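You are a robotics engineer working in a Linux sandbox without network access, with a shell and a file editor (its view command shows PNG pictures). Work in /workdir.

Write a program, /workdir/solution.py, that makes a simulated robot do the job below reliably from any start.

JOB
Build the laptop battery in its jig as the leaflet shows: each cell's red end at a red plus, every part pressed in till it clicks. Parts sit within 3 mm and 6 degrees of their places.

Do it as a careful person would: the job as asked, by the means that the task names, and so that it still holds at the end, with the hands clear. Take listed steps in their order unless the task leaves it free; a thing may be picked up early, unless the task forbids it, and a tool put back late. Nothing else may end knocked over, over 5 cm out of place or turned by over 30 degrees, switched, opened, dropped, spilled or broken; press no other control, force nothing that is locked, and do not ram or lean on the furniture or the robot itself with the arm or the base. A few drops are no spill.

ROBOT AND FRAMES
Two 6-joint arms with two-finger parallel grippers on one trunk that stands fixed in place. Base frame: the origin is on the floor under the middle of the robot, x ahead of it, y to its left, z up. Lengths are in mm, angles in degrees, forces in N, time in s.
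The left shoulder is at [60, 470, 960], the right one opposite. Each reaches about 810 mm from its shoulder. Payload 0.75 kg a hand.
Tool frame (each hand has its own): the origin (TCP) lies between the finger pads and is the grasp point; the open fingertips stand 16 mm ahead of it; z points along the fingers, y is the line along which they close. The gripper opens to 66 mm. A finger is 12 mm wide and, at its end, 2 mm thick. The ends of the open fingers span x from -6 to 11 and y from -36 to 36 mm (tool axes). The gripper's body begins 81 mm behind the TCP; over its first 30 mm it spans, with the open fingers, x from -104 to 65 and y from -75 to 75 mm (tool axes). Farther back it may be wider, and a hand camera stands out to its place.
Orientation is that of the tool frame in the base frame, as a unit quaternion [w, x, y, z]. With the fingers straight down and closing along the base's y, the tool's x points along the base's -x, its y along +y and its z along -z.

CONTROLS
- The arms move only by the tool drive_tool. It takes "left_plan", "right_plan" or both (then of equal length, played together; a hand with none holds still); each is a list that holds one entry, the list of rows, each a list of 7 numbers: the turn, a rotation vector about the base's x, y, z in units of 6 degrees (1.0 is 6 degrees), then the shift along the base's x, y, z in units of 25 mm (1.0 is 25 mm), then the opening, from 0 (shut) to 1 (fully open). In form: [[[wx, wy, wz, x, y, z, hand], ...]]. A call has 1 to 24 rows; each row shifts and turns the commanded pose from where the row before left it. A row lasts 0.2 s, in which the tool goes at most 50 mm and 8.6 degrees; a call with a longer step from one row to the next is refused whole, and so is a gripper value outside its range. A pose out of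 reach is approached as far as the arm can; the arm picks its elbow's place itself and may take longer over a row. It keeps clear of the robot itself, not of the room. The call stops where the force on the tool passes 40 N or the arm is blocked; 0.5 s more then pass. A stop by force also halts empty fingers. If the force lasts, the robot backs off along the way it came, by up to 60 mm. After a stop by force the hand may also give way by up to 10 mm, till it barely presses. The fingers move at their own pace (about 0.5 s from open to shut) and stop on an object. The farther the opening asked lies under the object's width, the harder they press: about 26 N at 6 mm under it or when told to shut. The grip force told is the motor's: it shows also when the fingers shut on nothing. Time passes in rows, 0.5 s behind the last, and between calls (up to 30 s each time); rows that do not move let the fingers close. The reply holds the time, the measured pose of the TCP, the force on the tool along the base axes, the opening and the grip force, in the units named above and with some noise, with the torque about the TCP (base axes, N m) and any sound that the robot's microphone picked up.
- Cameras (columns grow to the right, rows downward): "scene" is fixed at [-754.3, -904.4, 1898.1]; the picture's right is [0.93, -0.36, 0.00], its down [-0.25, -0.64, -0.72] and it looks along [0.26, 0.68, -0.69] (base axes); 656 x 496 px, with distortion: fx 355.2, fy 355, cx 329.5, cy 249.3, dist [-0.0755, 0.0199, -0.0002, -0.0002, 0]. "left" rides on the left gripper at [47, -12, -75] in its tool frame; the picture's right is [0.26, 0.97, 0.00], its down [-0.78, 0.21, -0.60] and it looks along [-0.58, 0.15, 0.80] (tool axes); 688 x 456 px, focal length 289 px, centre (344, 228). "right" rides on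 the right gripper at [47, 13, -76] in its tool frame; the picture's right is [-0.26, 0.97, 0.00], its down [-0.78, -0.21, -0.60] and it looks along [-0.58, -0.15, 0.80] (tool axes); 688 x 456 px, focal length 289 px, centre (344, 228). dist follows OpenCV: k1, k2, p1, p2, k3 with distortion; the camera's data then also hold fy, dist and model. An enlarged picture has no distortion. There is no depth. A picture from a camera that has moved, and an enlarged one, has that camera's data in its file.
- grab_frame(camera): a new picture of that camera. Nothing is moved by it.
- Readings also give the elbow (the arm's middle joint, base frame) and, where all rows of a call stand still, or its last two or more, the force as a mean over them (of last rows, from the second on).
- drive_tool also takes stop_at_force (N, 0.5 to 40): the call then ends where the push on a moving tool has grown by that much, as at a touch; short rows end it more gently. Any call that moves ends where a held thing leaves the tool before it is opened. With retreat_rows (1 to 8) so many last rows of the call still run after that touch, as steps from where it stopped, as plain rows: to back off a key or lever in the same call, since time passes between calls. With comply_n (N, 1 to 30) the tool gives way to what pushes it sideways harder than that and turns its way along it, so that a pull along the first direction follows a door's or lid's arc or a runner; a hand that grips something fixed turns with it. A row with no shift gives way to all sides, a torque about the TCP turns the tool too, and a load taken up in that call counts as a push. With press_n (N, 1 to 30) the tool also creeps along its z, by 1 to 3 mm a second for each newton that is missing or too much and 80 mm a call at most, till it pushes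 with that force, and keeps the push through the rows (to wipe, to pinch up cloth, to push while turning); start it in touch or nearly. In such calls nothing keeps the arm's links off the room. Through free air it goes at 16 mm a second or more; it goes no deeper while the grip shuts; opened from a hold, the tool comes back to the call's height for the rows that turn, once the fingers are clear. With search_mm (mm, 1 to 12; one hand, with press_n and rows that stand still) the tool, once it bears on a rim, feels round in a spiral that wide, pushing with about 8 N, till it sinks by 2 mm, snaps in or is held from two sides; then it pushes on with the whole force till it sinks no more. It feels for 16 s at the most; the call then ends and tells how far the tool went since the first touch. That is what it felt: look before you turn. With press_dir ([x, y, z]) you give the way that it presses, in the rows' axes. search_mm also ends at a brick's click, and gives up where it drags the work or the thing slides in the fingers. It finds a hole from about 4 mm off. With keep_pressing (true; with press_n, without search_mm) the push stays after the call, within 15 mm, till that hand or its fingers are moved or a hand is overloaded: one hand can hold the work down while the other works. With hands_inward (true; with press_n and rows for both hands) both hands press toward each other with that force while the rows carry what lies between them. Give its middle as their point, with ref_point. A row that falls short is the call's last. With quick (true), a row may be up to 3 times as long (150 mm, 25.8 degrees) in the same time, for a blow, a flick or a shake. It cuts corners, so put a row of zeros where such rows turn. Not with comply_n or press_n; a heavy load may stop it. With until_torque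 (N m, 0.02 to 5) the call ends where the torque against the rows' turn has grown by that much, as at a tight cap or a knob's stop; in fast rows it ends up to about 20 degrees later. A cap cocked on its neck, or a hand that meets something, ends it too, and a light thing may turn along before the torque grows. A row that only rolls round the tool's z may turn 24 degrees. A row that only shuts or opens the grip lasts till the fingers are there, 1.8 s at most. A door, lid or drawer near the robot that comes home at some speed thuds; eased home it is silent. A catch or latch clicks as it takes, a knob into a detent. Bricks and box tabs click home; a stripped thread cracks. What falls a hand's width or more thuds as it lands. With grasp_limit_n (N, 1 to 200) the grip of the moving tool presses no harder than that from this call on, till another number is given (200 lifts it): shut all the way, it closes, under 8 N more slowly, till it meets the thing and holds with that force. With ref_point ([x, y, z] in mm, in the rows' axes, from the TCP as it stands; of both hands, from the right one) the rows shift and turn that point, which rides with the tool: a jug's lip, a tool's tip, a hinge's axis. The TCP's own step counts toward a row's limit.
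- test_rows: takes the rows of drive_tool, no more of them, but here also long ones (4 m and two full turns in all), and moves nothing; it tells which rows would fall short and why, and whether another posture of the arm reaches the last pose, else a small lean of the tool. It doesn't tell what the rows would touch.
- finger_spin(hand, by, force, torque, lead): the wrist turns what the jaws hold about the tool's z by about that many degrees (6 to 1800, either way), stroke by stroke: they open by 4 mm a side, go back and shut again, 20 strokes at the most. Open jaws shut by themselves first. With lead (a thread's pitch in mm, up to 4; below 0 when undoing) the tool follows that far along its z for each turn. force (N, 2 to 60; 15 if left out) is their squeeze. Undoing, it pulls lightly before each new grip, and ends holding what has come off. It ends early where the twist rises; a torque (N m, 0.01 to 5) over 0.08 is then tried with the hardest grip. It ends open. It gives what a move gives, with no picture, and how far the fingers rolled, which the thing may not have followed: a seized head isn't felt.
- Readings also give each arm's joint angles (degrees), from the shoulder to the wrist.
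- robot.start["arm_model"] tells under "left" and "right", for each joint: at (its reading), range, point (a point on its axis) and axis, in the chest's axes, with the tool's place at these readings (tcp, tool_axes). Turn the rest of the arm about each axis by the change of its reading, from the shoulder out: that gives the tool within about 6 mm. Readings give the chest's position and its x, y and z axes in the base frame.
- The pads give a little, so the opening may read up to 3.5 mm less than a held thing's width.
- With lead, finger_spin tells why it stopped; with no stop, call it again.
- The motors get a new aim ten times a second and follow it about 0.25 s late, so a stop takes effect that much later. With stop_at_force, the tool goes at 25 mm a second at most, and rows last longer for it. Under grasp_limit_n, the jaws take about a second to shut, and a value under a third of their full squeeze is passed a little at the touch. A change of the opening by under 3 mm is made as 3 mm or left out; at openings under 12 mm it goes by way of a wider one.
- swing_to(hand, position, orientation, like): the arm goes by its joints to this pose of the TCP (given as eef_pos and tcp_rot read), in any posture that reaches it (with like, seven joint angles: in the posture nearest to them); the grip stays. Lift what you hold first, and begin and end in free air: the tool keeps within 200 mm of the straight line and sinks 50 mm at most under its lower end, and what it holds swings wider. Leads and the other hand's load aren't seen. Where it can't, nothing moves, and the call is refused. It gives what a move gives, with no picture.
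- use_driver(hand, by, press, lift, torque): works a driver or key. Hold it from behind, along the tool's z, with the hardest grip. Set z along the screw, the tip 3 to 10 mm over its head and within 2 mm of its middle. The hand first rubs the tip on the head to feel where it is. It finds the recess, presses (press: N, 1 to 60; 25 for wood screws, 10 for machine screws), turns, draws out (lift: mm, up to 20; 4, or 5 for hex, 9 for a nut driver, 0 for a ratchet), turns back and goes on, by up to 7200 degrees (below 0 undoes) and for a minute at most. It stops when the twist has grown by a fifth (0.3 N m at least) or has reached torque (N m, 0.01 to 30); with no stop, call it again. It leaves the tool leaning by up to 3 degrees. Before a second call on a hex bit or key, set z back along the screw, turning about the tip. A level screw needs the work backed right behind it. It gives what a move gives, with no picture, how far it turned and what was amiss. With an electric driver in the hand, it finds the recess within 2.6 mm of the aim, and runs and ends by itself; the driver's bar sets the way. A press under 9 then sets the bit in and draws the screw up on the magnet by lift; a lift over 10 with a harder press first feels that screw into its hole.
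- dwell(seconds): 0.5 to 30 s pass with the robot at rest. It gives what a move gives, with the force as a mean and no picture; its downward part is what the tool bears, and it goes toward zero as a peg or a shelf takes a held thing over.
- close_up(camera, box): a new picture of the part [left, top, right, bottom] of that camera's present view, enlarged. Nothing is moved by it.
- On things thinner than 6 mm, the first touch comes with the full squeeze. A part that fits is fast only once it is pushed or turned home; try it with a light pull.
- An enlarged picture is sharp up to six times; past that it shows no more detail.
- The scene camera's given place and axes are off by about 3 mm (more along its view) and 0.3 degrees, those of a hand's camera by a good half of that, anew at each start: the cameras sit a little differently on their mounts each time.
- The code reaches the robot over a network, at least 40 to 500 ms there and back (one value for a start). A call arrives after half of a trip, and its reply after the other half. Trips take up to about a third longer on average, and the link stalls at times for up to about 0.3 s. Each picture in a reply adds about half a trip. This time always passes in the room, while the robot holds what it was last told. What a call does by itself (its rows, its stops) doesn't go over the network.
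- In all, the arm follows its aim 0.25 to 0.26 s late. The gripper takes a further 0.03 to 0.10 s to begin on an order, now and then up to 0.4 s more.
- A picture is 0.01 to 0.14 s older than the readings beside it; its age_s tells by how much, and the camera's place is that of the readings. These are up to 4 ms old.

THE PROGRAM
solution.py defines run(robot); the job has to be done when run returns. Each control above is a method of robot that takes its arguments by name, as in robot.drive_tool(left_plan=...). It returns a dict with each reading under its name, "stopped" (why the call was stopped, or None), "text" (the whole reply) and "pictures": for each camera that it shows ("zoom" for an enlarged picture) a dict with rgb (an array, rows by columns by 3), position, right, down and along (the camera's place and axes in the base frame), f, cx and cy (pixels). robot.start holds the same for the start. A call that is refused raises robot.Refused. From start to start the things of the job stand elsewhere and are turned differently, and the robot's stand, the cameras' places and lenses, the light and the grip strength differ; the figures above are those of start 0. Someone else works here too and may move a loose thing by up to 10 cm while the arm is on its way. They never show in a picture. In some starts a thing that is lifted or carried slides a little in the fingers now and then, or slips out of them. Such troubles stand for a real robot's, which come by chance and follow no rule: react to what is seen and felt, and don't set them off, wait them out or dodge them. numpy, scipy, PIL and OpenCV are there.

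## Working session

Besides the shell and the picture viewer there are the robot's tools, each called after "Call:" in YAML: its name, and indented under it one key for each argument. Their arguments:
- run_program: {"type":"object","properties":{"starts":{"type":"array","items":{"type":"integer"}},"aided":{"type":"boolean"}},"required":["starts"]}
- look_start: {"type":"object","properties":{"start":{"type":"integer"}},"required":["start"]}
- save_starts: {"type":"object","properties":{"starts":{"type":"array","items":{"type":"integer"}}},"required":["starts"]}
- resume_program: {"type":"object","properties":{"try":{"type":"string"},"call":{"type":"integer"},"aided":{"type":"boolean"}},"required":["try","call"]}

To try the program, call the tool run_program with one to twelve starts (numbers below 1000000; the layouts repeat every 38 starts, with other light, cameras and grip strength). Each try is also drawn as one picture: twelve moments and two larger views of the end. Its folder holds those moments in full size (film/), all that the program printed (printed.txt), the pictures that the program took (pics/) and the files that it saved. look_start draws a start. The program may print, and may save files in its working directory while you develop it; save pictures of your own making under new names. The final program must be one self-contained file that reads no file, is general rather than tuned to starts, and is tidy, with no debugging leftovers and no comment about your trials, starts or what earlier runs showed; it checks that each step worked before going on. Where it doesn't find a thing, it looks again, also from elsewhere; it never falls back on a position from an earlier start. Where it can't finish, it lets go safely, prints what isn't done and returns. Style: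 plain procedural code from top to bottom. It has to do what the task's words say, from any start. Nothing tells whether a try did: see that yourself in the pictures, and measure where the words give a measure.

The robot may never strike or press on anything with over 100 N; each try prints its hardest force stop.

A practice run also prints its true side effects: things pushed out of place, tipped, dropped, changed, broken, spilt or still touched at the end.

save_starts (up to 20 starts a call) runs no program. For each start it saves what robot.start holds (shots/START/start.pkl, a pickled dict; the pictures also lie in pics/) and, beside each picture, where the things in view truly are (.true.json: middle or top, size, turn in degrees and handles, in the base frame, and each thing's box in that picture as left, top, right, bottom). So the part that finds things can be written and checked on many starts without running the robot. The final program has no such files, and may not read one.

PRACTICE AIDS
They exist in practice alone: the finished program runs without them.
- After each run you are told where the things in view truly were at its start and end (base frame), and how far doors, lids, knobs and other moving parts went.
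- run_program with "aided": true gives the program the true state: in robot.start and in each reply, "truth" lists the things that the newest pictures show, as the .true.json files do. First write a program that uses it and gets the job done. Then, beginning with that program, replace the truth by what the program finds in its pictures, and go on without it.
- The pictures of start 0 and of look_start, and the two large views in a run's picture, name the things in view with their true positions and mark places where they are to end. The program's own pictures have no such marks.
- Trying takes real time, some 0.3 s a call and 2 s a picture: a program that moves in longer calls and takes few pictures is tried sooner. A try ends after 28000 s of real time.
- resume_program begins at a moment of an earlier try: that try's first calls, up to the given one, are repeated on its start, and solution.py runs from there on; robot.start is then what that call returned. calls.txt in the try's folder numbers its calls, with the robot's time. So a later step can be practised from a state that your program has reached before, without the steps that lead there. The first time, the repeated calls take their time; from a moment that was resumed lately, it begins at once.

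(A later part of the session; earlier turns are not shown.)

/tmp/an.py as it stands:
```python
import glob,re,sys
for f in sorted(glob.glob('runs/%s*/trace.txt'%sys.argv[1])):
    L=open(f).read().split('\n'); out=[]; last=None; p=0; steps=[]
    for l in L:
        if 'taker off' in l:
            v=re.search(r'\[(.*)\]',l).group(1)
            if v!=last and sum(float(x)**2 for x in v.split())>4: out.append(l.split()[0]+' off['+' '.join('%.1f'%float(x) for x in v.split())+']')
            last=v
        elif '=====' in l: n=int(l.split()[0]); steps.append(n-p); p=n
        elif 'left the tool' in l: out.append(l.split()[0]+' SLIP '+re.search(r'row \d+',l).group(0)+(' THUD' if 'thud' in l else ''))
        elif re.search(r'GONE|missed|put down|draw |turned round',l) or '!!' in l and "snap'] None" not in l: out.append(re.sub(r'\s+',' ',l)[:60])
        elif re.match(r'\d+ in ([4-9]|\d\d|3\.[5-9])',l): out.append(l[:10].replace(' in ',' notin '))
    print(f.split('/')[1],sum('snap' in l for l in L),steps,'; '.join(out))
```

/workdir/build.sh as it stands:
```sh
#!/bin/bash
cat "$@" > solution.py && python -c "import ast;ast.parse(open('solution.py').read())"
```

```bash
cd /workdir && python /tmp/an.py 048; awk '/=====/{print;exit} /PLAN|off |seen contr|evidence|!!|TRAVEL|put down|turned|search/' runs/048_start31/trace.txt | cut -c1-220
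```

```text
048_start31 11 [346, 85, 44, 45, 55, 77, 65, 55, 70, 74, 55] 
34    search [-19.96 -13.05 271.91] left 160 ['lid', 'cell', 'controller', 'connector']
36    search [ 116.6  -135.79  325.24] left 126 ['lid', 'cell', 'controller', 'connector']
38    search [-43.11   7.55 230.69] left 117 ['cell', 'controller', 'connector']
41    search [  -0.17 -313.76  156.74] left 116 ['cell', 'controller', 'connector']
46    search [-68.09 111.87 264.3 ] left 107 ['cell', 'controller']
48    search [-80.07 104.32 271.29] left 70 ['controller']
53    search [ 50.91 -80.17 253.  ] left 60 ['controller']
58    search [ 26.63 212.84 266.98] left 56 ['controller']
60    search [ 80.56 190.88 266.83] left 44 ['controller']
62    search [150.88 270.72 266.43] left 37 ['controller']
64    search [-135.79  108.31  253.43] left 35 ['controller']
69    search [-240.46  -52.33  265.73] left 29 ['controller']
71    search [-241.61 -143.94  268.15] left 19 ['controller']
73    search [-137.97 -328.84  248.47] left 10 ['controller']
75    search [  17.16 -462.12  265.88] left 5 ['controller']
77    search [  69.4  -460.7   264.39] left 4 ['controller']
79    search [  97.15 -461.23  264.54] left 3 ['controller']
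83    search [-144.58  439.64  258.85] left 2 ['controller']
87    search [-30.93 -16.96 191.67] left 163 ['controller']
89    search [ 64.32 -89.52 198.62] left 151 ['controller']
94    search [ 23.4   86.92 187.99] left 135 ['controller']
96    search [ 34.73  60.63 175.56] left 119 ['controller']
98    search [132.09 150.68 181.22] left 114 ['controller']
100    search [ 56.44 196.66 194.66] left 112 ['controller']
102    search [ 74.66 261.59 190.64] left 97 ['controller']
104    search [-143.16   46.08  194.75] left 88 ['controller']
109    search [-141.04  -29.95  191.62] left 83 ['controller']
115    search [ -4.89  37.61 227.73] left 74 ['controller']
121    search [-206.04  -36.71  188.09] left 73 ['controller']
123    search [-249.3   -18.    193.83] left 72 ['controller']
125    search [-234.83 -117.81  192.83] left 70 ['controller']
130    search [-227.81  145.83  187.14] left 58 ['controller']
132    search [-232.53  227.42  197.09] left 53 ['controller']
134    search [-194.67  349.62  179.11] left 47 ['controller']
136    search [-186.43  369.44  182.86] left 43 ['controller']
139    search [ 65.01 434.38 179.88] left 42 ['controller']
141    search [126.19 376.8  184.86] left 39 ['controller']
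143    search [157.17 229.46 181.61] left 35 ['controller']
149    search [130.54 -90.89 182.04] left 32 ['controller']
151    search [ 132.54 -246.99  187.8 ] left 30 ['controller']
153    search [ 157.43 -307.78  193.75] left 17 ['controller']
155    search [ 158.12 -363.9   195.41] left 15 ['controller']
157    search [ 158.16 -420.05  193.16] left 14 ['controller']
159    search [ 157.64 -475.    195.32] left 13 ['controller']
161    search [ 158.9  -501.03  194.32] left 11 ['controller']
163    search [ -66.73 -453.16  186.  ] left 10 ['controller']
165    search [-139.89 -362.48  188.83] left 6 ['controller']
167    search [-189.89 -295.96  193.43] left 2 ['controller']
170    search [-18.   -97.34 252.11] left 162 ['controller']
173    search [-36.81  51.76 225.24] left 137 ['controller']
179    search [-83.49 101.75 270.16] left 128 ['controller']
185    seen controller share 0.88 seen 170 sur 1.3 paint 0.59/0.38 [  0.33 -23.06  -0.18  24.19  -0.54  11.73] 
185 evidence 0.5522441954916074
185 off 2.9597071645366877 True False 0
204    seen controller share 0.87 seen 157 sur 2.3 paint 0.69/0.44 [ 0.09 -0.12  0.01 22.29 -0.4  11.54] 
204 off 1.1342452783028063 True False 1
229    seen controller share 0.86 seen 154 sur 0.1 paint 0.68/0.44 [ 0.02  0.02 -0.04 22.38 -0.24 11.85] 
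229 off 1.0521801008652232 True False 2
251    seen controller share 0.87 seen 159 sur 0.1 paint 0.67/0.44 [-0.   -0.08 -0.02 22.43 -0.24 11.82] 
251 off 1.1008670349264618 True False 3
272    seen controller share 0.85 seen 132 sur 0.3 paint 0.60/0.36 [ 0.61 -0.14  0.4  22.28 -0.31 11.09] 
272 evidence 0.5056236220072651
272 off 2.03906447960401 True False 4
272 PLAN controller [22.28 -0.31 11.09] 5.5 r w5 tip[0, 1, -4] a[-0.0, -0.3, 1.0] | l w5 tip[0, 31, 4] a[-0.0, -0.5, -0.9] @[-67, 26, 95]
286 PLAN controller [20.15  1.52 38.14] 4.7 r w5 tip[0, 3, -5] a[0.0, -0.3, 1.0] | l w5 tip[0, 31, 4] a[-0.0, -0.5, -0.9] @[-136, 116, 95]
308 taker off [-0.38 -0.69 -0.1 ]
308 taker off [-0.38 -0.69 -0.1 ]
308 taker off [-0.38 -0.69 -0.1 ]
315 PLAN controller [-136.89  114.21   94.14] 0.5 l w5 tip[0, 32, 4] a[-0.0, -0.5, -0.9]
335   !! ['heard: snap'] None left [22.59 31.51 16.52] [-3.3  4.6 18.1]
346    seen controller share 0.58 seen 179 sur 5.0 paint 0.57/0.50 [-0.01 -0.38 -1.09 22.88 -0.26 12.05] 
346 off 0.05044298504639453 True True 0
346 ========= controller [21.4  0.  12. ] cpu 73 t 1169.3
```

```bash
cd /workdir && cp -r src src_bak8; for f in runs/04[0246]_*/trace.txt; do s=$(echo $f | sed 's/.*start\([0-9]*\).*/\1/'); echo -n "L$((s%38)): draws $(grep -c ' draw ' $f) "; grep -m1 'PLAN lid' $f | cut -d' ' -f4- | cut -c1-60; done | sort -V | uniq
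```

```text
L0: draws 0 [ 128.12 -185.17    6.19] 1.1 r w56 tip[0, -30, 1] a[0.0, 0.
L0: draws 0 [ 128.24 -185.09    6.06] 1.1 r w56 tip[0, -30, 1] a[0.0, 0.
L7: draws 0 [123.62  14.12   6.45] 0.4 l w56 tip[0, 29, -3] a[0.0, -0.3,
L8: draws 0 [ 162.92 -106.54    6.84] 9.8 r w56 tip[0, 16, 1] a[0.0, -0.
L11: draws 0 [118.68  84.83   6.37] 1.7 l w56 tip[0, 30, -1] a[0.0, 0.3, 
L12: draws 0 [ 168.84 -187.      6.42] 1.4 r w56 tip[0, 15, 1] a[0.0, -0.
L13: draws 0 [172.96 171.82   6.67] 9.1 l w56 tip[0, -14, -3] a[0.0, 0.3,
L14: draws 0 [ 128.99 -164.61    6.6 ] 0.3 r w56 tip[0, -30, -1] a[0.0, -
L15: draws 0 [ 110.79 -102.64    6.31] 1.1 r w56 tip[0, -45, 1] a[0.0, -0
L16: draws 0 [199.28 120.98   5.81] 0.4 l w56 tip[0, -30, -1] a[0.0, -0.0
L17: draws 0 [157.68 125.01   6.73] 2.3 l w56 tip[0, -30, 1] a[0.0, -0.0,
L18: draws 1 [172.28 161.07   6.06] inf r w56 tip[0, -61, -1] a[0.0, 0.7,
L19: draws 0 [172.09 132.83   5.85] 4.8 r w56 tip[0, -61, 1] a[0.0, 0.7, 
L20: draws 0 [172.27 -85.29   6.67] 0.4 r w56 tip[0, -30, -1] a[0.0, -0.0
L21: draws 0 [ 137.8  -120.94    6.44] 0.3 r w56 tip[0, -30, -1] a[0.0, -
L21: draws 0 [ 137.9  -120.75    6.5 ] 0.3 r w56 tip[0, -30, -1] a[0.0, -
L22: draws 0 [162.   -68.66   6.26] 4.1 l w56 tip[0, 46, 1] a[0.0, -0.7, 
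L23: draws 0 [172.98 -10.13   6.49] 0.5 r w56 tip[0, -30, -1] a[0.0, 0.3,
L24: draws 0 L24: draws 0 [179.48  77.     6.55] 1.3 r w56 tip[0, -44, -1] a[0.0, 0.5,
L24: draws 0 [178.92  77.14   6.84] 1.3 r w56 tip[0, -44, -1] a[0.0, 0.5,
L25: draws 0 [126.79 -99.28   6.62] 0.5 r w56 tip[0, -30, -1] a[0.0, 0.3,
L27: draws 0 [129.53  -0.02   6.35] 0.6 l w56 tip[0, 30, -1] a[0.0, -0.5,
L29: draws 1 [206.59 -41.22   3.9 ] inf r w56 tip[0, -61, -1] a[0.0, 0.7,
L31: draws 0 [ 175.88 -146.51    6.52] 0.6 r w56 tip[0, -30, -1] a[0.0, 0
L33: draws 0 [142.72  84.06   6.67] 10.5 r w56 tip[0, 46, 1] a[0.0, -0.5,
L34: draws 0 [179.8  -94.63   5.93] 0.5 r w56 tip[0, -30, -1] a[0.0, 0.3,
```

Call:
run_program:
  starts: [69,107,72,110,71,56,105,57,48,47]

```text
start 69: the program ran to its end; ended at 1542 s after 748 calls; force stops 0; side effects: none; picture: runs/049_start69/film.png
truly, at the start (base frame, mm): controller board middle [513.0, -253.0, 757.0], turned -90.0 degrees; battery connector middle [412.0, -372.0, 745.0], turned -78.0 degrees; contact plate middle [428.0, -203.0, 757.0], turned -90.0 degrees; contact plate middle [428.0, -253.0, 757.0], turned -90.0 degrees; battery cell middle [399.0, 341.0, 749.0], turned -173.0 degrees; battery cell middle [468.0, 242.0, 757.0], turned 90.0 degrees; battery cell middle [539.0, 331.0, 749.0], turned -162.0 degrees; battery cell middle [410.0, 195.0, 757.0], turned 180.0 degrees; battery cell middle [468.0, 152.0, 757.0], turned -90.0 degrees; battery cell middle [518.0, 152.0, 757.0], turned -90.0 degrees; battery lid middle [644.0, -175.0, 755.0], turned -124.0 degrees; battery shell middle [477.0, -28.0, 758.0], turned -90.0 degrees; battery parts board middle [513.0, -28.0, 748.0], turned -90.0 degrees
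truly, at the end (base frame, mm): controller board middle [491.0, -27.0, 760.0], turned -90.0 degrees; battery connector middle [506.0, -27.0, 760.0], turned -91.0 degrees; contact plate middle [464.0, -63.0, 760.0], turned -90.0 degrees; contact plate middle [464.0, 8.0, 760.0], turned 90.0 degrees; battery cell middle [453.0, 44.0, 760.0], turned -90.0 degrees; battery cell middle [453.0, -27.0, 760.0], turned -90.0 degrees; battery cell middle [475.0, 44.0, 760.0], turned -90.0 degrees; battery cell middle [475.0, -98.0, 760.0], turned -90.0 degrees; battery cell middle [475.0, -27.0, 760.0], turned -90.0 degrees; battery lid middle [469.0, -27.0, 767.0], turned -90.0 degrees
The battery is built.

start 107: the program ran to its end; ended at 1425 s after 771 calls; force stops 0; side effects: none; picture: runs/049_start107/film.png
truly, at the start (base frame, mm): controller board middle [513.0, -253.0, 757.0], turned -90.0 degrees; battery connector middle [412.0, -372.0, 745.0], turned -78.0 degrees; contact plate middle [428.0, -203.0, 757.0], turned -90.0 degrees; contact plate middle [428.0, -253.0, 757.0], turned -90.0 degrees; battery cell middle [400.0, 341.0, 749.0], turned -173.0 degrees; battery cell middle [468.0, 242.0, 757.0], turned 90.0 degrees; battery cell middle [539.0, 331.0, 749.0], turned -162.0 degrees; battery cell middle [410.0, 195.0, 757.0], turned 180.0 degrees; battery cell middle [468.0, 152.0, 757.0], turned -90.0 degrees; battery cell middle [518.0, 152.0, 757.0], turned -90.0 degrees; battery lid middle [644.0, -175.0, 755.0], turned -124.0 degrees; battery shell middle [477.0, -28.0, 758.0], turned -90.0 degrees; battery parts board middle [513.0, -28.0, 748.0], turned -90.0 degrees
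truly, at the end (base frame, mm): controller board middle [491.0, -28.0, 760.0], turned -90.0 degrees; battery connector middle [506.0, -28.0, 760.0], turned 90.0 degrees; contact plate middle [464.0, -63.0, 760.0], turned 90.0 degrees; contact plate middle [464.0, 8.0, 760.0], turned 90.0 degrees; battery cell middle [453.0, 43.0, 760.0], turned -90.0 degrees; battery cell middle [453.0, -28.0, 760.0], turned -90.0 degrees; battery cell middle [475.0, 43.0, 760.0], turned -90.0 degrees; battery cell middle [475.0, -99.0, 760.0], turned -90.0 degrees; battery cell middle [475.0, -28.0, 760.0], turned -91.0 degrees; battery lid middle [469.0, -28.0, 767.0], turned -90.0 degrees
The battery is built.

start 72: the program ran to its end; ended at 1562 s after 697 calls; force stops 0; side effects: none; picture: runs/049_start72/film.png
truly, at the start (base frame, mm): controller board middle [363.0, -203.0, 757.0], turned -90.0 degrees; battery connector middle [399.0, -272.0, 753.0], turned -21.0 degrees; contact plate middle [278.0, -153.0, 757.0], turned -90.0 degrees; contact plate middle [278.0, -203.0, 757.0], turned -90.0 degrees; battery cell middle [288.0, 382.0, 749.0], turned 70.0 degrees; battery cell middle [318.0, 292.0, 757.0], turned 90.0 degrees; battery cell middle [374.0, 375.0, 749.0], turned -176.0 degrees; battery cell middle [268.0, 202.0, 757.0], turned 90.0 degrees; battery cell middle [318.0, 202.0, 757.0], turned -90.0 degrees; battery cell middle [414.0, 176.0, 757.0], turned 14.0 degrees; battery lid middle [492.0, -76.0, 755.0], turned -65.0 degrees; battery shell middle [327.0, 22.0, 758.0], turned -90.0 degrees; battery parts board middle [363.0, 22.0, 748.0], turned -90.0 degrees; battery leaflet middle [698.0, 4.0, 873.0], turned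 -92.0 degrees
truly, at the end (base frame, mm): battery connector middle [355.0, 22.0, 760.0], turned -91.0 degrees; battery lid middle [318.0, 22.0, 767.0], turned -90.0 degrees; yellow plug middle [512.0, -677.0, 745.0], turned -90.0 degrees
truly, parts that move: door lever turns from 0 (shut) to 40 (open) degrees: -0 at the start, -0 to -0 on the way, -0 at the end
The battery is built.

start 110: the program ran to its end; ended at 1416 s after 717 calls; force stops 0; side effects: none; picture: runs/049_start110/film.png
truly, at the start (base frame, mm): controller board middle [363.0, -203.0, 757.0], turned -90.0 degrees; battery connector middle [399.0, -272.0, 753.0], turned -21.0 degrees; contact plate middle [278.0, -153.0, 757.0], turned -90.0 degrees; contact plate middle [278.0, -203.0, 757.0], turned -90.0 degrees; battery cell middle [288.0, 382.0, 749.0], turned 70.0 degrees; battery cell middle [318.0, 292.0, 757.0], turned 90.0 degrees; battery cell middle [374.0, 376.0, 749.0], turned -176.0 degrees; battery cell middle [268.0, 202.0, 757.0], turned 90.0 degrees; battery cell middle [318.0, 202.0, 757.0], turned -90.0 degrees; battery cell middle [414.0, 176.0, 757.0], turned 14.0 degrees; battery lid middle [492.0, -76.0, 755.0], turned -65.0 degrees; battery shell middle [327.0, 22.0, 758.0], turned -90.0 degrees; battery parts board middle [363.0, 22.0, 748.0], turned -90.0 degrees; battery leaflet middle [698.0, 5.0, 873.0], turned -92.0 degrees
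truly, at the end (base frame, mm): battery connector middle [356.0, 22.0, 760.0], turned 90.0 degrees; battery lid middle [319.0, 22.0, 767.0], turned -90.0 degrees; yellow plug middle [513.0, -677.0, 745.0], turned -90.0 degrees
The battery is built.

start 71: the program ran to its end; ended at 1779 s after 796 calls; force stops 0; side effects: none; picture: runs/049_start71/film.png
truly, at the start (base frame, mm): controller board middle [432.0, -328.0, 750.0], turned 80.0 degrees; battery connector middle [537.0, -318.0, 753.0], turned -52.0 degrees; contact plate middle [378.0, -303.0, 757.0], turned -90.0 degrees; contact plate middle [378.0, -353.0, 757.0], turned -90.0 degrees; battery cell middle [319.0, 92.0, 757.0], turned 53.0 degrees; battery cell middle [418.0, 142.0, 757.0], turned 90.0 degrees; battery cell middle [492.0, 177.0, 757.0], turned -58.0 degrees; battery cell middle [368.0, 52.0, 757.0], turned 90.0 degrees; battery cell middle [418.0, 52.0, 757.0], turned -90.0 degrees; battery cell middle [468.0, 52.0, 757.0], turned -90.0 degrees; battery lid middle [560.0, -44.0, 755.0], turned 93.0 degrees; battery shell middle [427.0, -128.0, 758.0], turned -90.0 degrees; battery parts board middle [463.0, -128.0, 748.0], turned -90.0 degrees; battery leaflet middle [790.0, -194.0, 873.0], turned -82.0 degrees
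truly, at the end (base frame, mm): controller board middle [440.0, -127.0, 760.0], turned 90.0 degrees; battery connector middle [455.0, -127.0, 760.0], turned -90.0 degrees; contact plate middle [414.0, -163.0, 760.0], turned -90.0 degrees; contact plate middle [414.0, -92.0, 760.0], turned -90.0 degrees; battery cell middle [403.0, -127.0, 760.0], turned -90.0 degrees; battery cell middle [403.0, -56.0, 760.0], turned -90.0 degrees; battery cell middle [425.0, -56.0, 760.0], turned -90.0 degrees; battery cell middle [425.0, -127.0, 760.0], turned -90.0 degrees; battery lid middle [418.0, -127.0, 767.0], turned -90.0 degrees; battery shell middle [427.0, -127.0, 758.0], turned -90.0 degrees
The battery is built.

start 56: the program ran to its end; ended at 1548 s after 859 calls; force stops 0; side effects: none; picture: runs/049_start56/film.png
truly, at the start (base frame, mm): controller board middle [589.0, -260.0, 750.0], turned -31.0 degrees; battery connector middle [380.0, -267.0, 753.0], turned -98.0 degrees; contact plate middle [428.0, -153.0, 757.0], turned -90.0 degrees; contact plate middle [428.0, -203.0, 757.0], turned -90.0 degrees; battery cell middle [396.0, 283.0, 757.0], turned -145.0 degrees; battery cell middle [468.0, 292.0, 757.0], turned 90.0 degrees; battery cell middle [522.0, 387.0, 749.0], turned 106.0 degrees; battery cell middle [371.0, 188.0, 757.0], turned 50.0 degrees; battery cell middle [468.0, 202.0, 757.0], turned -90.0 degrees; battery cell middle [518.0, 202.0, 757.0], turned -90.0 degrees; battery lid middle [640.0, 183.0, 755.0], turned 66.0 degrees; battery shell middle [477.0, 22.0, 758.0], turned -90.0 degrees; battery parts board middle [513.0, 22.0, 748.0], turned -90.0 degrees
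truly, at the end (base frame, mm): battery connector middle [505.0, 22.0, 760.0], turned -90.0 degrees; battery lid middle [468.0, 22.0, 767.0], turned -90.0 degrees
The battery is built.

start 105: the program ran to its end; ended at 1705 s after 796 calls; force stops 0; side effects: none; picture: runs/049_start105/film.png
truly, at the start (base frame, mm): controller board middle [531.0, -329.0, 750.0], turned 96.0 degrees; battery connector middle [305.0, -309.0, 750.0], turned -107.0 degrees; contact plate middle [378.0, -303.0, 757.0], turned -90.0 degrees; contact plate middle [378.0, -353.0, 757.0], turned -90.0 degrees; battery cell middle [370.0, 201.0, 755.0], turned -95.0 degrees; battery cell middle [431.0, 235.0, 749.0], turned 53.0 degrees; battery cell middle [468.0, 142.0, 757.0], turned -90.0 degrees; battery cell middle [368.0, 52.0, 757.0], turned 90.0 degrees; battery cell middle [418.0, 52.0, 757.0], turned -90.0 degrees; battery cell middle [528.0, 35.0, 757.0], turned -163.0 degrees; battery lid middle [625.0, -169.0, 753.0], turned 85.0 degrees; battery shell middle [427.0, -128.0, 758.0], turned -90.0 degrees; battery parts board middle [463.0, -128.0, 748.0], turned -90.0 degrees
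truly, at the end (base frame, mm): controller board middle [440.0, -129.0, 760.0], turned -90.0 degrees; contact plate middle [414.0, -93.0, 760.0], turned -91.0 degrees; battery cell middle [403.0, -128.0, 760.0], turned -90.0 degrees; battery cell middle [403.0, -57.0, 760.0], turned -90.0 degrees; battery cell middle [425.0, -128.0, 760.0], turned -90.0 degrees; battery cell middle [425.0, -57.0, 760.0], turned -90.0 degrees; battery lid middle [418.0, -128.0, 767.0], turned -90.0 degrees; battery shell middle [427.0, -128.0, 758.0], turned -90.0 degrees
The battery is built.

start 57: the program ran to its end; ended at 1809 s after 772 calls; force stops 0; side effects: none; picture: runs/049_start57/film.png
truly, at the start (base frame, mm): controller board middle [533.0, -224.0, 750.0], turned -100.0 degrees; battery connector middle [295.0, -162.0, 745.0], turned -116.0 degrees; contact plate middle [378.0, -203.0, 757.0], turned -90.0 degrees; contact plate middle [378.0, -253.0, 757.0], turned -90.0 degrees; battery cell middle [340.0, 321.0, 753.0], turned 110.0 degrees; battery cell middle [418.0, 242.0, 757.0], turned 90.0 degrees; battery cell middle [450.0, 335.0, 749.0], turned 100.0 degrees; battery cell middle [321.0, 193.0, 757.0], turned -91.0 degrees; battery cell middle [418.0, 152.0, 757.0], turned -90.0 degrees; battery cell middle [468.0, 152.0, 757.0], turned -90.0 degrees; battery lid middle [590.0, 105.0, 755.0], turned -122.0 degrees; battery shell middle [427.0, -28.0, 758.0], turned -90.0 degrees; battery parts board middle [463.0, -28.0, 748.0], turned -90.0 degrees
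truly, at the end (base frame, mm): battery connector middle [455.0, -27.0, 760.0], turned -91.0 degrees; battery lid middle [418.0, -27.0, 767.0], turned -90.0 degrees; yellow plug middle [613.0, -727.0, 745.0], turned -90.0 degrees
The battery is built.

start 48: the program ran to its end; ended at 1693 s after 771 calls; force stops 0; side effects: none; picture: runs/049_start48/film.png
truly, at the start (base frame, mm): controller board middle [307.0, -472.0, 747.0], turned 70.0 degrees; battery connector middle [327.0, -64.0, 753.0], turned -171.0 degrees; contact plate middle [378.0, -303.0, 757.0], turned -90.0 degrees; contact plate middle [378.0, -353.0, 757.0], turned -90.0 degrees; battery cell middle [368.0, 142.0, 757.0], turned -90.0 degrees; battery cell middle [418.0, 142.0, 757.0], turned 90.0 degrees; battery cell middle [468.0, 142.0, 757.0], turned -90.0 degrees; battery cell middle [327.0, 54.0, 757.0], turned -40.0 degrees; battery cell middle [418.0, 52.0, 757.0], turned -90.0 degrees; battery cell middle [529.0, -21.0, 757.0], turned -65.0 degrees; battery lid middle [620.0, -184.0, 754.0], turned 126.0 degrees; battery shell middle [427.0, -128.0, 758.0], turned -90.0 degrees; battery parts board middle [463.0, -128.0, 748.0], turned -90.0 degrees
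truly, at the end (base frame, mm): controller board middle [441.0, -127.0, 760.0], turned -90.0 degrees; contact plate middle [414.0, -163.0, 760.0], turned -90.0 degrees; contact plate middle [414.0, -92.0, 760.0], turned -90.0 degrees; battery cell middle [403.0, -127.0, 760.0], turned -90.0 degrees; battery cell middle [403.0, -198.0, 760.0], turned -90.0 degrees; battery cell middle [403.0, -56.0, 760.0], turned -90.0 degrees; battery cell middle [425.0, -56.0, 760.0], turned -90.0 degrees; battery cell middle [425.0, -127.0, 760.0], turned -90.0 degrees; battery cell middle [425.0, -198.0, 760.0], turned -90.0 degrees; battery lid middle [418.0, -127.0, 767.0], turned -90.0 degrees; battery shell middle [427.0, -127.0, 758.0], turned -90.0 degrees
The battery is built.

start 47: the program ran to its end; ended at 1558 s after 716 calls; force stops 0; side effects: none; picture: runs/049_start47/film.png
truly, at the start (base frame, mm): controller board middle [311.0, -164.0, 750.0], turned -65.0 degrees; battery connector middle [303.0, -317.0, 750.0], turned 137.0 degrees; contact plate middle [378.0, -203.0, 757.0], turned -90.0 degrees; contact plate middle [378.0, -253.0, 757.0], turned -90.0 degrees; battery cell middle [320.0, 237.0, 757.0], turned -80.0 degrees; battery cell middle [418.0, 242.0, 757.0], turned 90.0 degrees; battery cell middle [492.0, 310.0, 754.0], turned 61.0 degrees; battery cell middle [339.0, 156.0, 757.0], turned 78.0 degrees; battery cell middle [418.0, 152.0, 757.0], turned -90.0 degrees; battery cell middle [496.0, 136.0, 757.0], turned -73.0 degrees; battery lid middle [601.0, -172.0, 755.0], turned 56.0 degrees; battery shell middle [427.0, -28.0, 758.0], turned -90.0 degrees; battery parts board middle [463.0, -28.0, 748.0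], turned -90.0 degrees
truly, at the end (base frame, mm): controller board middle [441.0, -28.0, 760.0], turned 90.0 degrees; battery connector middle [456.0, -28.0, 760.0], turned 90.0 degrees; contact plate middle [414.0, -64.0, 760.0], turned -90.0 degrees; contact plate middle [414.0, 7.0, 760.0], turned 90.0 degrees; battery cell middle [403.0, -28.0, 760.0], turned -90.0 degrees; battery cell middle [403.0, -99.0, 760.0], turned -90.0 degrees; battery cell middle [403.0, 43.0, 760.0], turned -90.0 degrees; battery cell middle [425.0, 43.0, 760.0], turned -90.0 degrees; battery cell middle [425.0, -28.0, 760.0], turned -90.0 degrees; battery cell middle [425.0, -99.0, 760.0], turned -90.0 degrees; battery lid middle [419.0, -28.0, 767.0], turned -90.0 degrees; yellow plug middle [613.0, -727.0, 745.0], turned -90.0 degrees
The battery is built.
```

```bash
cd /workdir; python /tmp/an.py 049; grep -c "not ready" runs/049*/trace.txt | grep -v ":0"; grep -c TRAVEL runs/049*/trace.txt | tr '\n' ' '; for s in 69 107 72 110; do echo $s; awk '/=====/{print;exit} /PLAN|seen contr|evidence/' runs/049_start$s/trace.txt | cut -c1-150; done
```

```text
049_start105 11 [118, 102, 47, 47, 71, 55, 67, 75, 67, 60, 84] 731 draw [234.58 -43.49 4.04] [-74.7 6.75 -0. ] True
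049_start107 11 [95, 96, 93, 45, 66, 67, 55, 66, 74, 61, 51] 226 notin 9.5; 246 notin 9.9; 263 notin 9.8
049_start110 11 [99, 80, 51, 71, 71, 52, 54, 57, 63, 57, 60] 269 notin 9.5; 307 GONE cell [ 95.9 153.76 7.05] -0.5102129078531868
049_start47 11 [133, 75, 39, 50, 58, 70, 64, 49, 66, 52, 57] 91 off[-0.0 -2.3 1.3]
049_start48 11 [153, 82, 47, 40, 45, 71, 44, 58, 61, 77, 91] 618 SLIP row 6; 693 draw [224.63 -39.91 5.96] [-60.81 -43.89 0. ] True
049_start56 11 [128, 92, 49, 85, 66, 59, 56, 63, 67, 66, 126] 750 draw [214.15 187.13 6.24] [-68.71 30.06 -0. ] True
049_start57 11 [137, 80, 46, 48, 67, 55, 65, 66, 60, 68, 77] 
049_start69 11 [107, 94, 45, 51, 61, 60, 71, 56, 75, 71, 55] 
049_start71 11 [128, 98, 34, 60, 65, 59, 68, 61, 68, 55, 98] 164 off[-1.9 1.8 0.0]; 217 notin 4.2
049_start72 11 [91, 117, 49, 51, 52, 62, 58, 43, 63, 50, 59] 
runs/049_start105/trace.txt:0 runs/049_start107/trace.txt:0 runs/049_start110/trace.txt:0 runs/049_start47/trace.txt:0 runs/049_start48/trace.txt:0 runs/049_start56/trace.txt:0 runs/049_start57/trace.txt:0 runs/049_start69/trace.txt:0 runs/049_start71/trace.txt:0 runs/049_start72/trace.txt:0 69
62    seen controller share 0.80 seen 132 sur 0.2 paint 0.56/1.00 [   8.67    0.52  179.68   44.77 -224.98    7.98] 
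62 evidence 2.3732908009006786
64    seen controller share 0.85 seen 292 sur 0.2 paint 0.61/1.00 [   6.6     0.07  179.76   44.91 -225.03    7.84] 
64 evidence 2.438469872230638
64 PLAN controller [  44.91 -225.03    7.84] 0.5 r w5 tip[0, 1, 3] a[-0.0, -0.3, -1.0]
82 PLAN controller [  44.76 -224.28   37.8 ] 0.6 r w5 tip[0, 1, 3] a[0.0, -0.2, -1.0]
107    seen controller share 0.88 seen 155 sur 1.0 paint 0.66/0.44 [  0.3   -0.02 180.01  22.16  -0.12  12.07] 
107 ========= controller [21.4  0.  12. ] cpu 23 t 261.5
107
57    seen controller share 0.97 seen 150 sur 0.4 paint 0.60/1.00 [  -0.11    2.59   -0.11   44.68 -225.02    8.62] 
57 evidence 0.9474854923908443
60    seen controller share 0.97 seen 304 sur 0.1 paint 0.68/1.00 [  -0.18    1.51   -0.08   44.74 -225.02    8.84] 
60 evidence 2.943320463884672
60 PLAN controller [  44.74 -225.02    8.84] 0.5 r w5 tip[0, -30, 3] a[0.0, 0.3, -1.0]
72 PLAN controller [  44.52 -226.72   37.09] 0.1 r w5 tip[0, -29, 3] a[-0.0, 0.3, -1.0]
95    seen controller share 0.95 seen 159 sur 1.0 paint 0.66/0.44 [-0.    0.24  0.11 22.15 -0.18 12.18] 
95 ========= controller [21.4  0.  12. ] cpu 23 t 224.0
72
45    seen controller share 0.84 seen 152 sur 0.2 paint 0.69/1.00 [  -0.19    1.55   -0.2    44.94 -224.99    8.32] 
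45 evidence 2.000009626724698
48    seen controller share 0.76 seen 292 sur 0.1 paint 0.70/1.00 [   0.19    0.84   -0.02   44.95 -225.05    8.38] 
48 evidence 3.9256405421130554
48 PLAN controller [  44.95 -225.05    8.38] 0.1 r w5 tip[0, 0, 1] a[0.0, -0.0, -1.0]
60 PLAN controller [  43.61 -223.31   38.52] 0.6 r w5 tip[0, 0, 1] a[-0.0, -0.0, -1.0]
91    seen controller share 0.88 seen 189 sur 0.9 paint 0.66/0.50 [ 0.09  0.37  0.11 22.04 -0.08 12.35] 
91 ========= controller [21.4  0.  12. ] cpu 26 t 237.8
110
57    seen controller share 0.73 seen 135 sur 0.1 paint 0.56/1.00 [  -0.08    4.51   -0.01   44.92 -224.81    7.79] 
57 evidence 2.2340118306794006
60    seen controller share 0.72 seen 293 sur 0.0 paint 0.81/1.00 [   0.16    1.3     0.06   44.92 -224.88    8.26] 
60 evidence 4.328283724011478
60 PLAN controller [  44.92 -224.88    8.26] 0.1 r w5 tip[0, 0, 1] a[0.0, -0.0, -1.0]
74 PLAN controller [  44.91 -224.57   38.63] 0.2 r w5 tip[0, 0, 1] a[-0.0, 0.0, -1.0]
99    seen controller share 0.64 seen 150 sur 2.3 paint 0.65/0.44 [ 0.07 -0.74 -0.23 22.42 -0.11 12.06] 
99 ========= controller [21.4  0.  12. ] cpu 25 t 253.4
```

```bash
cd /workdir && awk '$1>=192 && $1<=285' runs/049_start107/trace.txt | grep -v "spot\|settle" | cut -c1-210; echo; awk '$1>=245 && $1<=290' runs/049_start110/trace.txt | grep -v "spot\|settle" | cut -c1-210
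```

```text
193        look r [31. 47. 67.  4. 85. 51.] share 0.92 seen 807 sur 1.2 [ 0.03  0.06 -0.04 -0.03 -0.22  0.13] 
193    seen plate share 0.91 seen 93 sur 0.6 paint 0.76/1.00 [   3.91    6.71  -90.21  -40.39 -174.25    7.54] 
193 evidence inf
195        look r [17. 48. 74. 27. 81. 47.] share 0.95 seen 480 sur 1.0 [ 0.    0.03 -0.04 -0.09 -0.08  0.03] 
195    seen plate share 0.86 seen 213 sur 3.2 paint 0.83/1.00 [   0.53    2.54  -89.84  -40.32 -174.7     9.03] 
195 evidence inf
195 off 144.01502897550344 False False 0
195 PLAN plate [ -40.32 -174.7     9.03] 0.1 r w4 tip[0, 10, 1] a[0.0, -0.0, -1.0]
198        look r [35. 35. 88. -2. 59. 36.] share 0.90 seen 808 sur 1.8 [-0.01  0.01 -0.07  0.44 -0.07  0.26] 
198    pick share 0.98 seen 138 sur 1.1 paint 0.73/0.95 [ -40.08 -174.93    8.99] 
206        look r [36. 36. 88. -3. 59. 37.] share 0.87 seen 839 sur 5.1 [-0.03  0.04  0.03 -0.27  0.11 -0.35] 
206    held first_grasp share 0.97 seen 154 sur 0.5 paint 0.60/0.59 w 2.9 d [-1.07 -0.49 -0.16] [ 0.06 -0.08 -0.07] at [ -39.31 -174.27   39.52] 
206 PLAN plate [ -39.31 -174.27   39.52] 0.0 r w4 tip[0, 9, 1] a[0.0, -0.0, -1.0]
209        look r [  47.   54.   52.   -4.   74. -130.] share 0.83 seen 1827 sur 11.2 [ 0.09 -0.17  0.03  1.04  0.32  0.08] 
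209    held first_grasp share 0.90 seen 154 sur 0.8 paint 0.44/0.26 w 2.9 d [-0.87 -1.87 -0.  ] [0.34 0.06 0.23] at [ -3.85 -35.46  42.96] 
209        shell share 0.82 seen 1663 sur 0.1 [-0.01  0.    0.02  0.02 -0.06  0.02]
223      lower want [0. 0. 9.] is [-0.4   0.4  -0.23 -1.35 -2.14  9.9 ] F [-7.5 -7.7  2.4]
224      lower want [ 0.   0.  -1.5] is [-0.25  0.33 -0.27 -0.97 -0.91  9.34] F [-11.9 -11.8  14.6]
226        look r [  48.   55.   54.   -5.   71. -129.] share 0.86 seen 1792 sur 10.3 [-0.01 -0.01 -0.01  0.51  0.29  0.07] 
226    held grasp share 0.80 seen 152 sur 1.8 paint 0.42/0.32 w 3.0 d [-1.31 -1.91  0.2 ] [0.23 0.12 0.18] at [ -5.64 -36.53  21.3 ] 
226 in 9.50637081979582
227 PLAN plate [ -5.8  -36.36  42.68] 0.0 r w4 tip[0, 9, 1] a[0.0, -0.0, -1.0]
229        look r [  48.   53.   54.   -5.   72. -130.] share 0.79 seen 1929 sur 32.6 [ 0.06  0.05 -0.06 -0.74 -0.08 -0.12] 
229    held first_grasp share 0.93 seen 156 sur 0.9 paint 0.35/0.29 w 2.9 d [-0.09  2.48 -0.4 ] [-0.05 -0.05 -0.58] at [ -3.57 -36.04  43.06] 
229        shell share 0.81 seen 1680 sur 0.1 [-0.   -0.   -0.01 -0.07 -0.16  0.01]
243      lower want [-0.    1.07  9.  ] is [ 0.05 -0.07  0.11  1.04  1.39 10.45] F [-0.1  1.   3.3]
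244      lower want [-0.    1.07 -1.5 ] is [ 0.19 -0.2   0.15  1.49  1.87  9.49] F [-5.8 -4.5 12.6]
246        look r [  47.   57.   51.   -3.   73. -131.] share 0.84 seen 1881 sur 2.8 [ 0.03 -0.05  0.02  0.29  0.13  0.02] 
246    held grasp share 0.96 seen 147 sur 0.0 paint 0.35/0.29 w 2.9 d [-0.13  2.51 -0.37] [-0.06 -0.03 -0.61] at [ -3.18 -33.64  21.55] 
246 in 9.929009656604835
247 PLAN plate [ -3.07 -32.89  44.54] 0.0 r w4 tip[0, 9, 1] a[0.0, 0.0, -1.0]
249        look r [  47.   54.   51.   -3.   75. -131.] share 0.83 seen 1824 sur 6.3 [ 0.   -0.07  0.06  0.29 -0.02  0.11] 
249    held first_grasp share 0.93 seen 156 sur 0.0 paint 0.33/0.35 w 2.9 d [-0.02  0.19  0.05] [ 0.07 -0.01 -0.16] at [ -5.21 -36.15  42.03] 
249        shell share 0.83 seen 1645 sur 0.2 [-0.    0.    0.07  0.02 -0.05  0.04]
260      lower want [-0.    1.31  9.  ] is [ 0.02 -0.01 -0.27  1.17  1.66 11.04] F [-0.4  0.   2.5]
261      lower want [-0.    1.31 -1.5 ] is [ 0.11 -0.1  -0.28  1.53  2.07  9.41] F [-4.  -3.1 11.8]
263        look r [  47.   57.   51.   -3.   73. -131.] share 0.83 seen 1869 sur 10.7 [-0.02  0.    0.02  0.39  0.29 -0.09] 
263    held grasp share 0.95 seen 146 sur 0.2 paint 0.35/0.29 w 2.9 d [-0.12  0.17  0.13] [ 0.02  0.05 -0.18] at [ -3.04 -33.59  21.57] 
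263 in 9.856186502550607
264 PLAN plate [ -3.5  -33.95  42.4 ] 0.0 r w4 tip[0, 9, 1] a[0.0, 0.0, -1.0]
266        look r [  47.   54.   51.   -3.   75. -131.] share 0.84 seen 1819 sur 11.4 [-0.03 -0.05 -0.07  0.47  0.09  0.04] 
266    held first_grasp share 0.92 seen 156 sur 0.0 paint 0.33/0.35 w 2.9 d [ 0.04  0.06 -0.1 ] [ 0.05 -0.02 -0.1 ] at [ -3.98 -35.87  43.08] 
266        shell share 0.83 seen 1636 sur 0.1 [ 0.   -0.   -0.03  0.1   0.08  0.02]
271      lower want [ 0.   -0.33  9.  ] is [-0.07 -0.06 -0.07 -0.11 -0.55 10.49] F [-0.4  0.4  2.7]
272      lower want [ 0.   -0.33 -1.5 ] is [-0.01 -0.08 -0.12  0.26 -0.17  2.18] F [-0.4  0.6  6.1]
274        look r [  47.   57.   51.   -3.   72. -131.] share 0.87 seen 1854 sur 3.3 [ 0.01  0.01  0.   -0.05  0.23  0.19] 
274    held grasp share 0.91 seen 126 sur 0.1 paint 0.40/0.18 w 2.9 d [ 0.1   0.06 -0.15] [ 0.03 -0.07 -0.12] at [ -4.01 -35.5   14.05] 
274 in 2.1108616143886643
275      push 5.0 tip [-13.29 -35.44  14.37] F [3.9 6.5 8.8]
276      push 9.5 tip [-13.45 -35.54  14.39] F [-6.1 -5.1 10.4]
277      push 14.0 tip [-13.43 -35.62  14.33] F [ 0.9  0.8 12.4]
278   !! ['heard: snap'] None right [-14.07 -35.69  12.91] [-4.  -3.2 15.8]
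278      push 18.5 tip [-14.07 -35.69  12.91] F [-4.  -3.2 15.8]
284        look r [  47.   54.   49.   -4.   79. -150.] share 0.81 seen 1551 sur 9.5 [ 0.08 -0.09  0.02  0.75  0.41 -0.18] 
284    seen plate share 0.92 seen 84 sur 0.3 paint 0.62/0.58 [  0.33  -0.34  89.94  -4.58 -35.57  12.04] 
284 off 0.12228684125054874 True True 0
284 ========= plate [ -4.5 -35.5  12. ] cpu 44 t 511.1

248        look r [ 45.  26. 108.   7.  60.  39.] share 0.83 seen 466 sur 1.2 [ 0.04 -0.02 -0.03  0.28  0.01  0.19] 
248    held first_grasp share 0.95 seen 122 sur 0.8 paint 0.59/0.42 w 2.9 d [-1.42  0.6  -0.28] [ 0.46  0.05 -0.14] at [ -39.95 -225.08   39.19] 
248 PLAN plate [ -39.95 -225.08   39.19] 0.0 r w4 tip[0, -5, 1] a[-0.0, 0.3, -1.0]
252        look r [  71.   52.   57.  -18.   66. -104.] share 0.70 seen 1526 sur 4.8 [ 0.08 -0.04  0.08  0.68  0.28  0.08] 
252    held first_grasp share 0.85 seen 128 sur 4.4 paint 0.48/0.26 w 2.9 d [-1.17  2.75  0.12] [ 2.03  0.18 -0.04] at [-2.8  34.31 44.16] 
252        shell share 0.69 seen 1338 sur 0.1 [-0.    0.   -0.03  0.07 -0.05 -0.02]
266      lower want [0. 0. 9.] is [ 0.46 -0.13 -0.02 -0.14  1.21 10.78] F [0.4 1.1 2.5]
267      lower want [ 0.   0.  -1.5] is [ 0.54 -0.23 -0.27 -0.02  1.41  9.22] F [-2.6 -4.6 14.4]
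269        look r [  70.   55.   54.  -15.   66. -105.] share 0.80 seen 1473 sur 3.0 [-0.01  0.05  0.03  0.26  0.19 -0.07] 
269    held grasp share 0.80 seen 128 sur 0.3 paint 0.37/0.21 w 2.9 d [-1.36  2.8   0.13] [ 2.1   0.23 -0.05] at [-4.4  36.9  21.27] 
269 in 9.508546762713744
270 PLAN plate [-3.13 37.36 41.79] 0.0 r w4 tip[0, -7, 1] a[-0.0, 0.2, -1.0]
272        look r [  70.   53.   54.  -15.   68. -107.] share 0.72 seen 1537 sur 1.5 [-0.04 -0.   -0.    0.14 -0.09  0.15] 
272    held first_grasp share 0.79 seen 129 sur 0.1 paint 0.39/0.16 w 2.9 d [-0.17  0.59 -0.15] [ 0.06 -0.02 -0.1 ] at [-5.46 34.68 42.73] 
272        shell share 0.70 seen 1330 sur 0.2 [-0.   -0.   -0.06  0.08 -0.02  0.03]
286      lower want [ 0.   -0.61  9.  ] is [ 0.09  0.19 -0.23  0.44 -0.14  9.65] F [-0.1  0.1  2.3]
287      lower want [ 0.   -0.61 -1.5 ] is [ 0.09  0.11 -0.34  0.84 -0.74  2.26] F [-2.8 -3.   6.7]
289        look r [  70.   56.   55.  -14.   65. -106.] share 0.81 seen 1404 sur 20.6 [ 0.03 -0.06 -0.09 -0.75 -0.03  0.03] 
289    held grasp share 0.83 seen 108 sur 0.1 paint 0.34/0.26 w 2.9 d [-0.12  0.61 -0.13] [ 0.08 -0.06 -0.11] at [-2.68 35.04 14.29] 
289 in 2.898370907700371
290      push 5.0 tip [-9.17 35.69 14.77] F [0.5 1.2 6.7]
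```

```bash
cd /workdir && wc -l runs/045_start33/calls.txt && tail -3 runs/045_start33/calls.txt && cat > /tmp/xr.py <<'EOF'

work_=work
def work(robot,arms,steps):
    for kind,seat in steps[:9]: arms[0]['parts'].append({"kind": kind, "T": seat, "cov": None, "proof": 0.0, "pushed": False, "seated": True})
    del steps[:9]
    work_(robot,arms,steps)
EOF
./build.sh src/*.py xc.py /tmp/xr.py; awk 'NR>640{printf "%s:%s ", $1,substr($4,1,2)}' runs/045_start33/calls.txt
```

```text
735 runs/045_start33/calls.txt
733 1549.2 s grab_frame
734 1584.7 s drive_tool
735 1589.5 s drive_tool
641:dw 642:sw 643:sw 644:dw 645:sw 646:sw 647:dw 648:gr 649:dr 650:dr 651:dr 652:dr 653:dr 654:dr 655:dr 656:gr 657:dr 658:dr 659:gr 660:sw 661:sw 662:dw 663:sw 664:sw 665:sw 666:sw 667:dr 668:dr 669:dr 670:gr 671:dr 672:dr 673:dr 674:dr 675:dr 676:gr 677:dr 678:gr 679:dr 680:dr 681:gr 682:dr 683:sw 684:sw 685:dw 686:sw 687:dr 688:dr 689:gr 690:dr 691:gr 692:dr 693:dr 694:dr 695:dr 696:dr 697:dr 698:dr 699:gr 700:dr 701:dr 702:dr 703:dr 704:dr 705:gr 706:dr 707:gr 708:dr 709:gr 710:dr 711:gr 712:dr 713:gr 714:dr 715:dr 716:dr 717:gr 718:dr 719:gr 720:dr 721:dr 722:gr 723:dr 724:dr 725:gr 726:dr 727:dr 728:gr 729:dr 730:gr 731:dr 732:dr 733:gr 734:dr 735:dr 
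```

Call:
resume_program:
  try: "045_start33"
  call: 735

```text
start 33: the program ran to its end; ended at 2209 s after 287 calls; force stops 0; side effects: none; picture: runs/050_start33/film.png
truly, at the start (base frame, mm): controller board middle [432.0, -328.0, 750.0], turned 80.0 degrees; battery connector middle [537.0, -318.0, 753.0], turned -52.0 degrees; contact plate middle [378.0, -303.0, 757.0], turned -90.0 degrees; contact plate middle [378.0, -353.0, 757.0], turned -90.0 degrees; battery cell middle [319.0, 92.0, 757.0], turned 53.0 degrees; battery cell middle [418.0, 142.0, 757.0], turned 90.0 degrees; battery cell middle [492.0, 177.0, 757.0], turned -58.0 degrees; battery cell middle [368.0, 52.0, 757.0], turned 90.0 degrees; battery cell middle [418.0, 52.0, 757.0], turned -90.0 degrees; battery cell middle [468.0, 52.0, 757.0], turned -90.0 degrees; battery lid middle [560.0, -44.0, 755.0], turned 93.0 degrees; battery shell middle [427.0, -128.0, 758.0], turned -90.0 degrees; battery parts board middle [463.0, -128.0, 748.0], turned -90.0 degrees
truly, at the end (base frame, mm): controller board middle [441.0, -127.0, 760.0], turned 90.0 degrees; battery connector middle [456.0, -127.0, 761.0], turned 90.0 degrees; contact plate middle [414.0, -92.0, 760.0], turned 90.0 degrees; battery cell middle [403.0, -127.0, 760.0], turned -90.0 degrees; battery cell middle [403.0, -56.0, 760.0], turned -90.0 degrees; battery cell middle [425.0, -56.0, 760.0], turned -90.0 degrees; battery cell middle [425.0, -127.0, 760.0], turned -90.0 degrees; battery lid middle [419.0, -127.0, 767.0], turned -90.0 degrees; battery shell middle [428.0, -127.0, 758.0], turned -90.0 degrees
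truly, parts that move: door lever turns from 0 (shut) to 40 (open) degrees: -0 at the start, -0 to -0 on the way, -0 at the end
The battery is built.
```

```bash
cd /workdir && sed -n 683,735p runs/045_start33/calls.txt | awk '{printf "%s:%s:%s ", $1,$2,substr($4,1,2)}'; echo; awk '/=====/{print;exit} /PLAN|off |seen cell|evidence|!!|TRAVEL|put down|turned|search|draw|pick|held/' runs/050_start33/trace.txt | cut -c1-200
```

```text
683:1341.6:sw 684:1342.5:sw 685:1343.6:dw 686:1344.5:sw 687:1346.3:dr 688:1348.4:dr 689:1348.5:gr 690:1356.5:dr 691:1356.7:gr 692:1358.7:dr 693:1361.9:dr 694:1367.4:dr 695:1370.6:dr 696:1376.1:dr 697:1381.5:dr 698:1386.4:dr 699:1386.5:gr 700:1392.5:dr 701:1397.9:dr 702:1401.7:dr 703:1407.2:dr 704:1411.7:dr 705:1411.8:gr 706:1417.8:dr 707:1417.9:gr 708:1422.5:dr 709:1422.6:gr 710:1425.4:dr 711:1425.5:gr 712:1428.4:dr 713:1428.5:gr 714:1434.4:dr 715:1440.1:dr 716:1443.1:dr 717:1443.2:gr 718:1448.9:dr 719:1449.0:gr 720:1454.7:dr 721:1457.2:dr 722:1457.3:gr 723:1493.0:dr 724:1498.0:dr 725:1498.1:gr 726:1503.9:dr 727:1507.5:dr 728:1507.7:gr 729:1539.1:dr 730:1539.3:gr 731:1545.0:dr 732:1549.1:dr 733:1549.2:gr 734:1584.7:dr 735:1589.5:dr 
49    search [-18.08 -15.06 270.53] left 176 ['cell']
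51    search [-20.44  37.62 270.95] left 140 ['cell']
56    search [-51.43 166.75 269.72] left 129 ['cell']
61    search [-132.49  102.6   268.01] left 93 ['cell']
66    search [-156.75  216.73  266.69] left 86 ['cell']
68    search [-206.65  188.88  273.52] left 74 ['cell']
73    search [ 11.96 -79.13 194.  ] left 71 ['cell']
75    search [ -42.7  -128.43  275.05] left 69 ['cell']
77    search [-102.77  -80.62  262.13] left 49 ['cell']
79    search [ -84.67 -243.62  261.49] left 46 ['cell']
82    search [ 151.77 -135.37  262.55] left 37 ['cell']
84    search [173.63   3.44 259.3 ] left 24 ['cell']
89    search [ 92.68 229.48 246.91] left 19 ['cell']
91    seen cell share 0.98 seen 93 sur 0.1 paint 0.53/1.00 [ -0.93  -0.25  30.37 318.81 460.33  -2.9 ] 
91 evidence inf
93    seen cell share 0.98 seen 203 sur 0.1 paint 0.70/1.00 [ -0.36  -0.09  30.68 318.59 460.31  -2.51] 
93 evidence inf
93 off 527.5408984237176 False False 0
93 PLAN cell [318.59 460.31  -2.51] 4.1 l w18 tip[0, 21, 2] a[0.2, -0.5, -0.8]
96    pick share 0.99 seen 112 sur 0.7 paint 0.72/1.00 [318.2  460.76  -2.41] 
107    held first_grasp share 0.98 seen 97 sur 1.1 paint 0.89/0.92 w 17.1 d [-0.58 -0.16  0.99] [-0.01  0.81  0.1 ] at [225.9  301.62  32.07] 
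107 PLAN cell [225.9  301.62  32.07] 1.9 l w18 tip[0, 22, 1] a[0.2, -0.5, -0.8]
109    held first_grasp share 0.98 seen 97 sur 0.5 paint 0.09/0.86 w 17.1 d [-0.53 -0.15  0.91] [-0.03  0.53  0.07] at [-16.21  72.07  48.09] 
126    held grasp share 0.31 seen 97 sur 0.8 paint 0.33/0.86 w 17.1 d [-0.4  -0.14  0.68] [-0.05  0.29  0.03] at [-14.97  70.9   15.91] 
126    held grasp share 0.64 seen 88 sur 27.5 paint 0.51/0.78 w 17.1 d [-0.61 11.04  0.74] [ 2.43  0.3  -3.76] at [-14.97  70.65  20.43] 
134    seen cell share 0.40 seen 85 sur 2.8 paint 0.33/0.78 [  0.02  15.    -0.08 -16.47  70.64  11.68] 
136    seen cell share 0.92 seen 99 sur 1.1 paint 0.65/0.78 [ -9.36  -0.6    3.88 -14.    66.54  25.21] 
136 evidence inf
138    seen cell share 0.80 seen 222 sur 7.0 paint 0.77/0.95 [-15.78  -0.92   2.71 -13.47  65.42  22.44] 
138 evidence inf
138 off 20.062552148202133 False False 0
138 PLAN cell [-13.47  65.42  22.44] 1.8 r w18 tip[0, -13, -1] a[0.0, -0.0, -1.0]
142    pick share 0.95 seen 103 sur 1.0 paint 0.71/0.92 [-13.65  64.78  22.32] 
150    held first_grasp share 0.94 seen 109 sur 1.9 paint 0.79/0.82 w 17.1 d [ 0.   -2.55  0.39] [-0.69 -0.1   1.1 ] at [-13.97  63.33  49.05] 
150 PLAN cell [-13.97  63.33  49.05] 1.3 r w18 tip[0, -12, 0] a[-0.0, 0.0, -1.0]
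152    held first_grasp share 0.91 seen 109 sur 1.0 paint 0.68/0.82 w 17.1 d [-0.   -1.42  0.17] [-0.65 -0.01  0.77] at [-15.5   74.5   45.94] 
160    held grasp share 0.95 seen 109 sur 0.1 paint 0.62/0.85 w 17.1 d [ 0.   -1.41  0.07] [-0.59 -0.05  0.77] at [-15.42  70.55  15.74] 
165    seen cell share 0.94 seen 108 sur 1.3 paint 0.71/0.97 [ -0.09  -0.     0.01 -15.51  70.27  11.55] 
165 off 0.8876065389327423 True False 0
179   !! ['heard: snap'] None right [-16.15  70.44  20.76] [-3.4 -5.1 16.8]
184    seen cell share 0.98 seen 94 sur 2.0 paint 0.73/0.92 [ -0.13   0.    -0.04 -15.41  71.35  11.66] 
184 off 0.73112588629064 True True 1
184 ========= cell [-15.5  71.   12. ] cpu 51 t 2011.9
```

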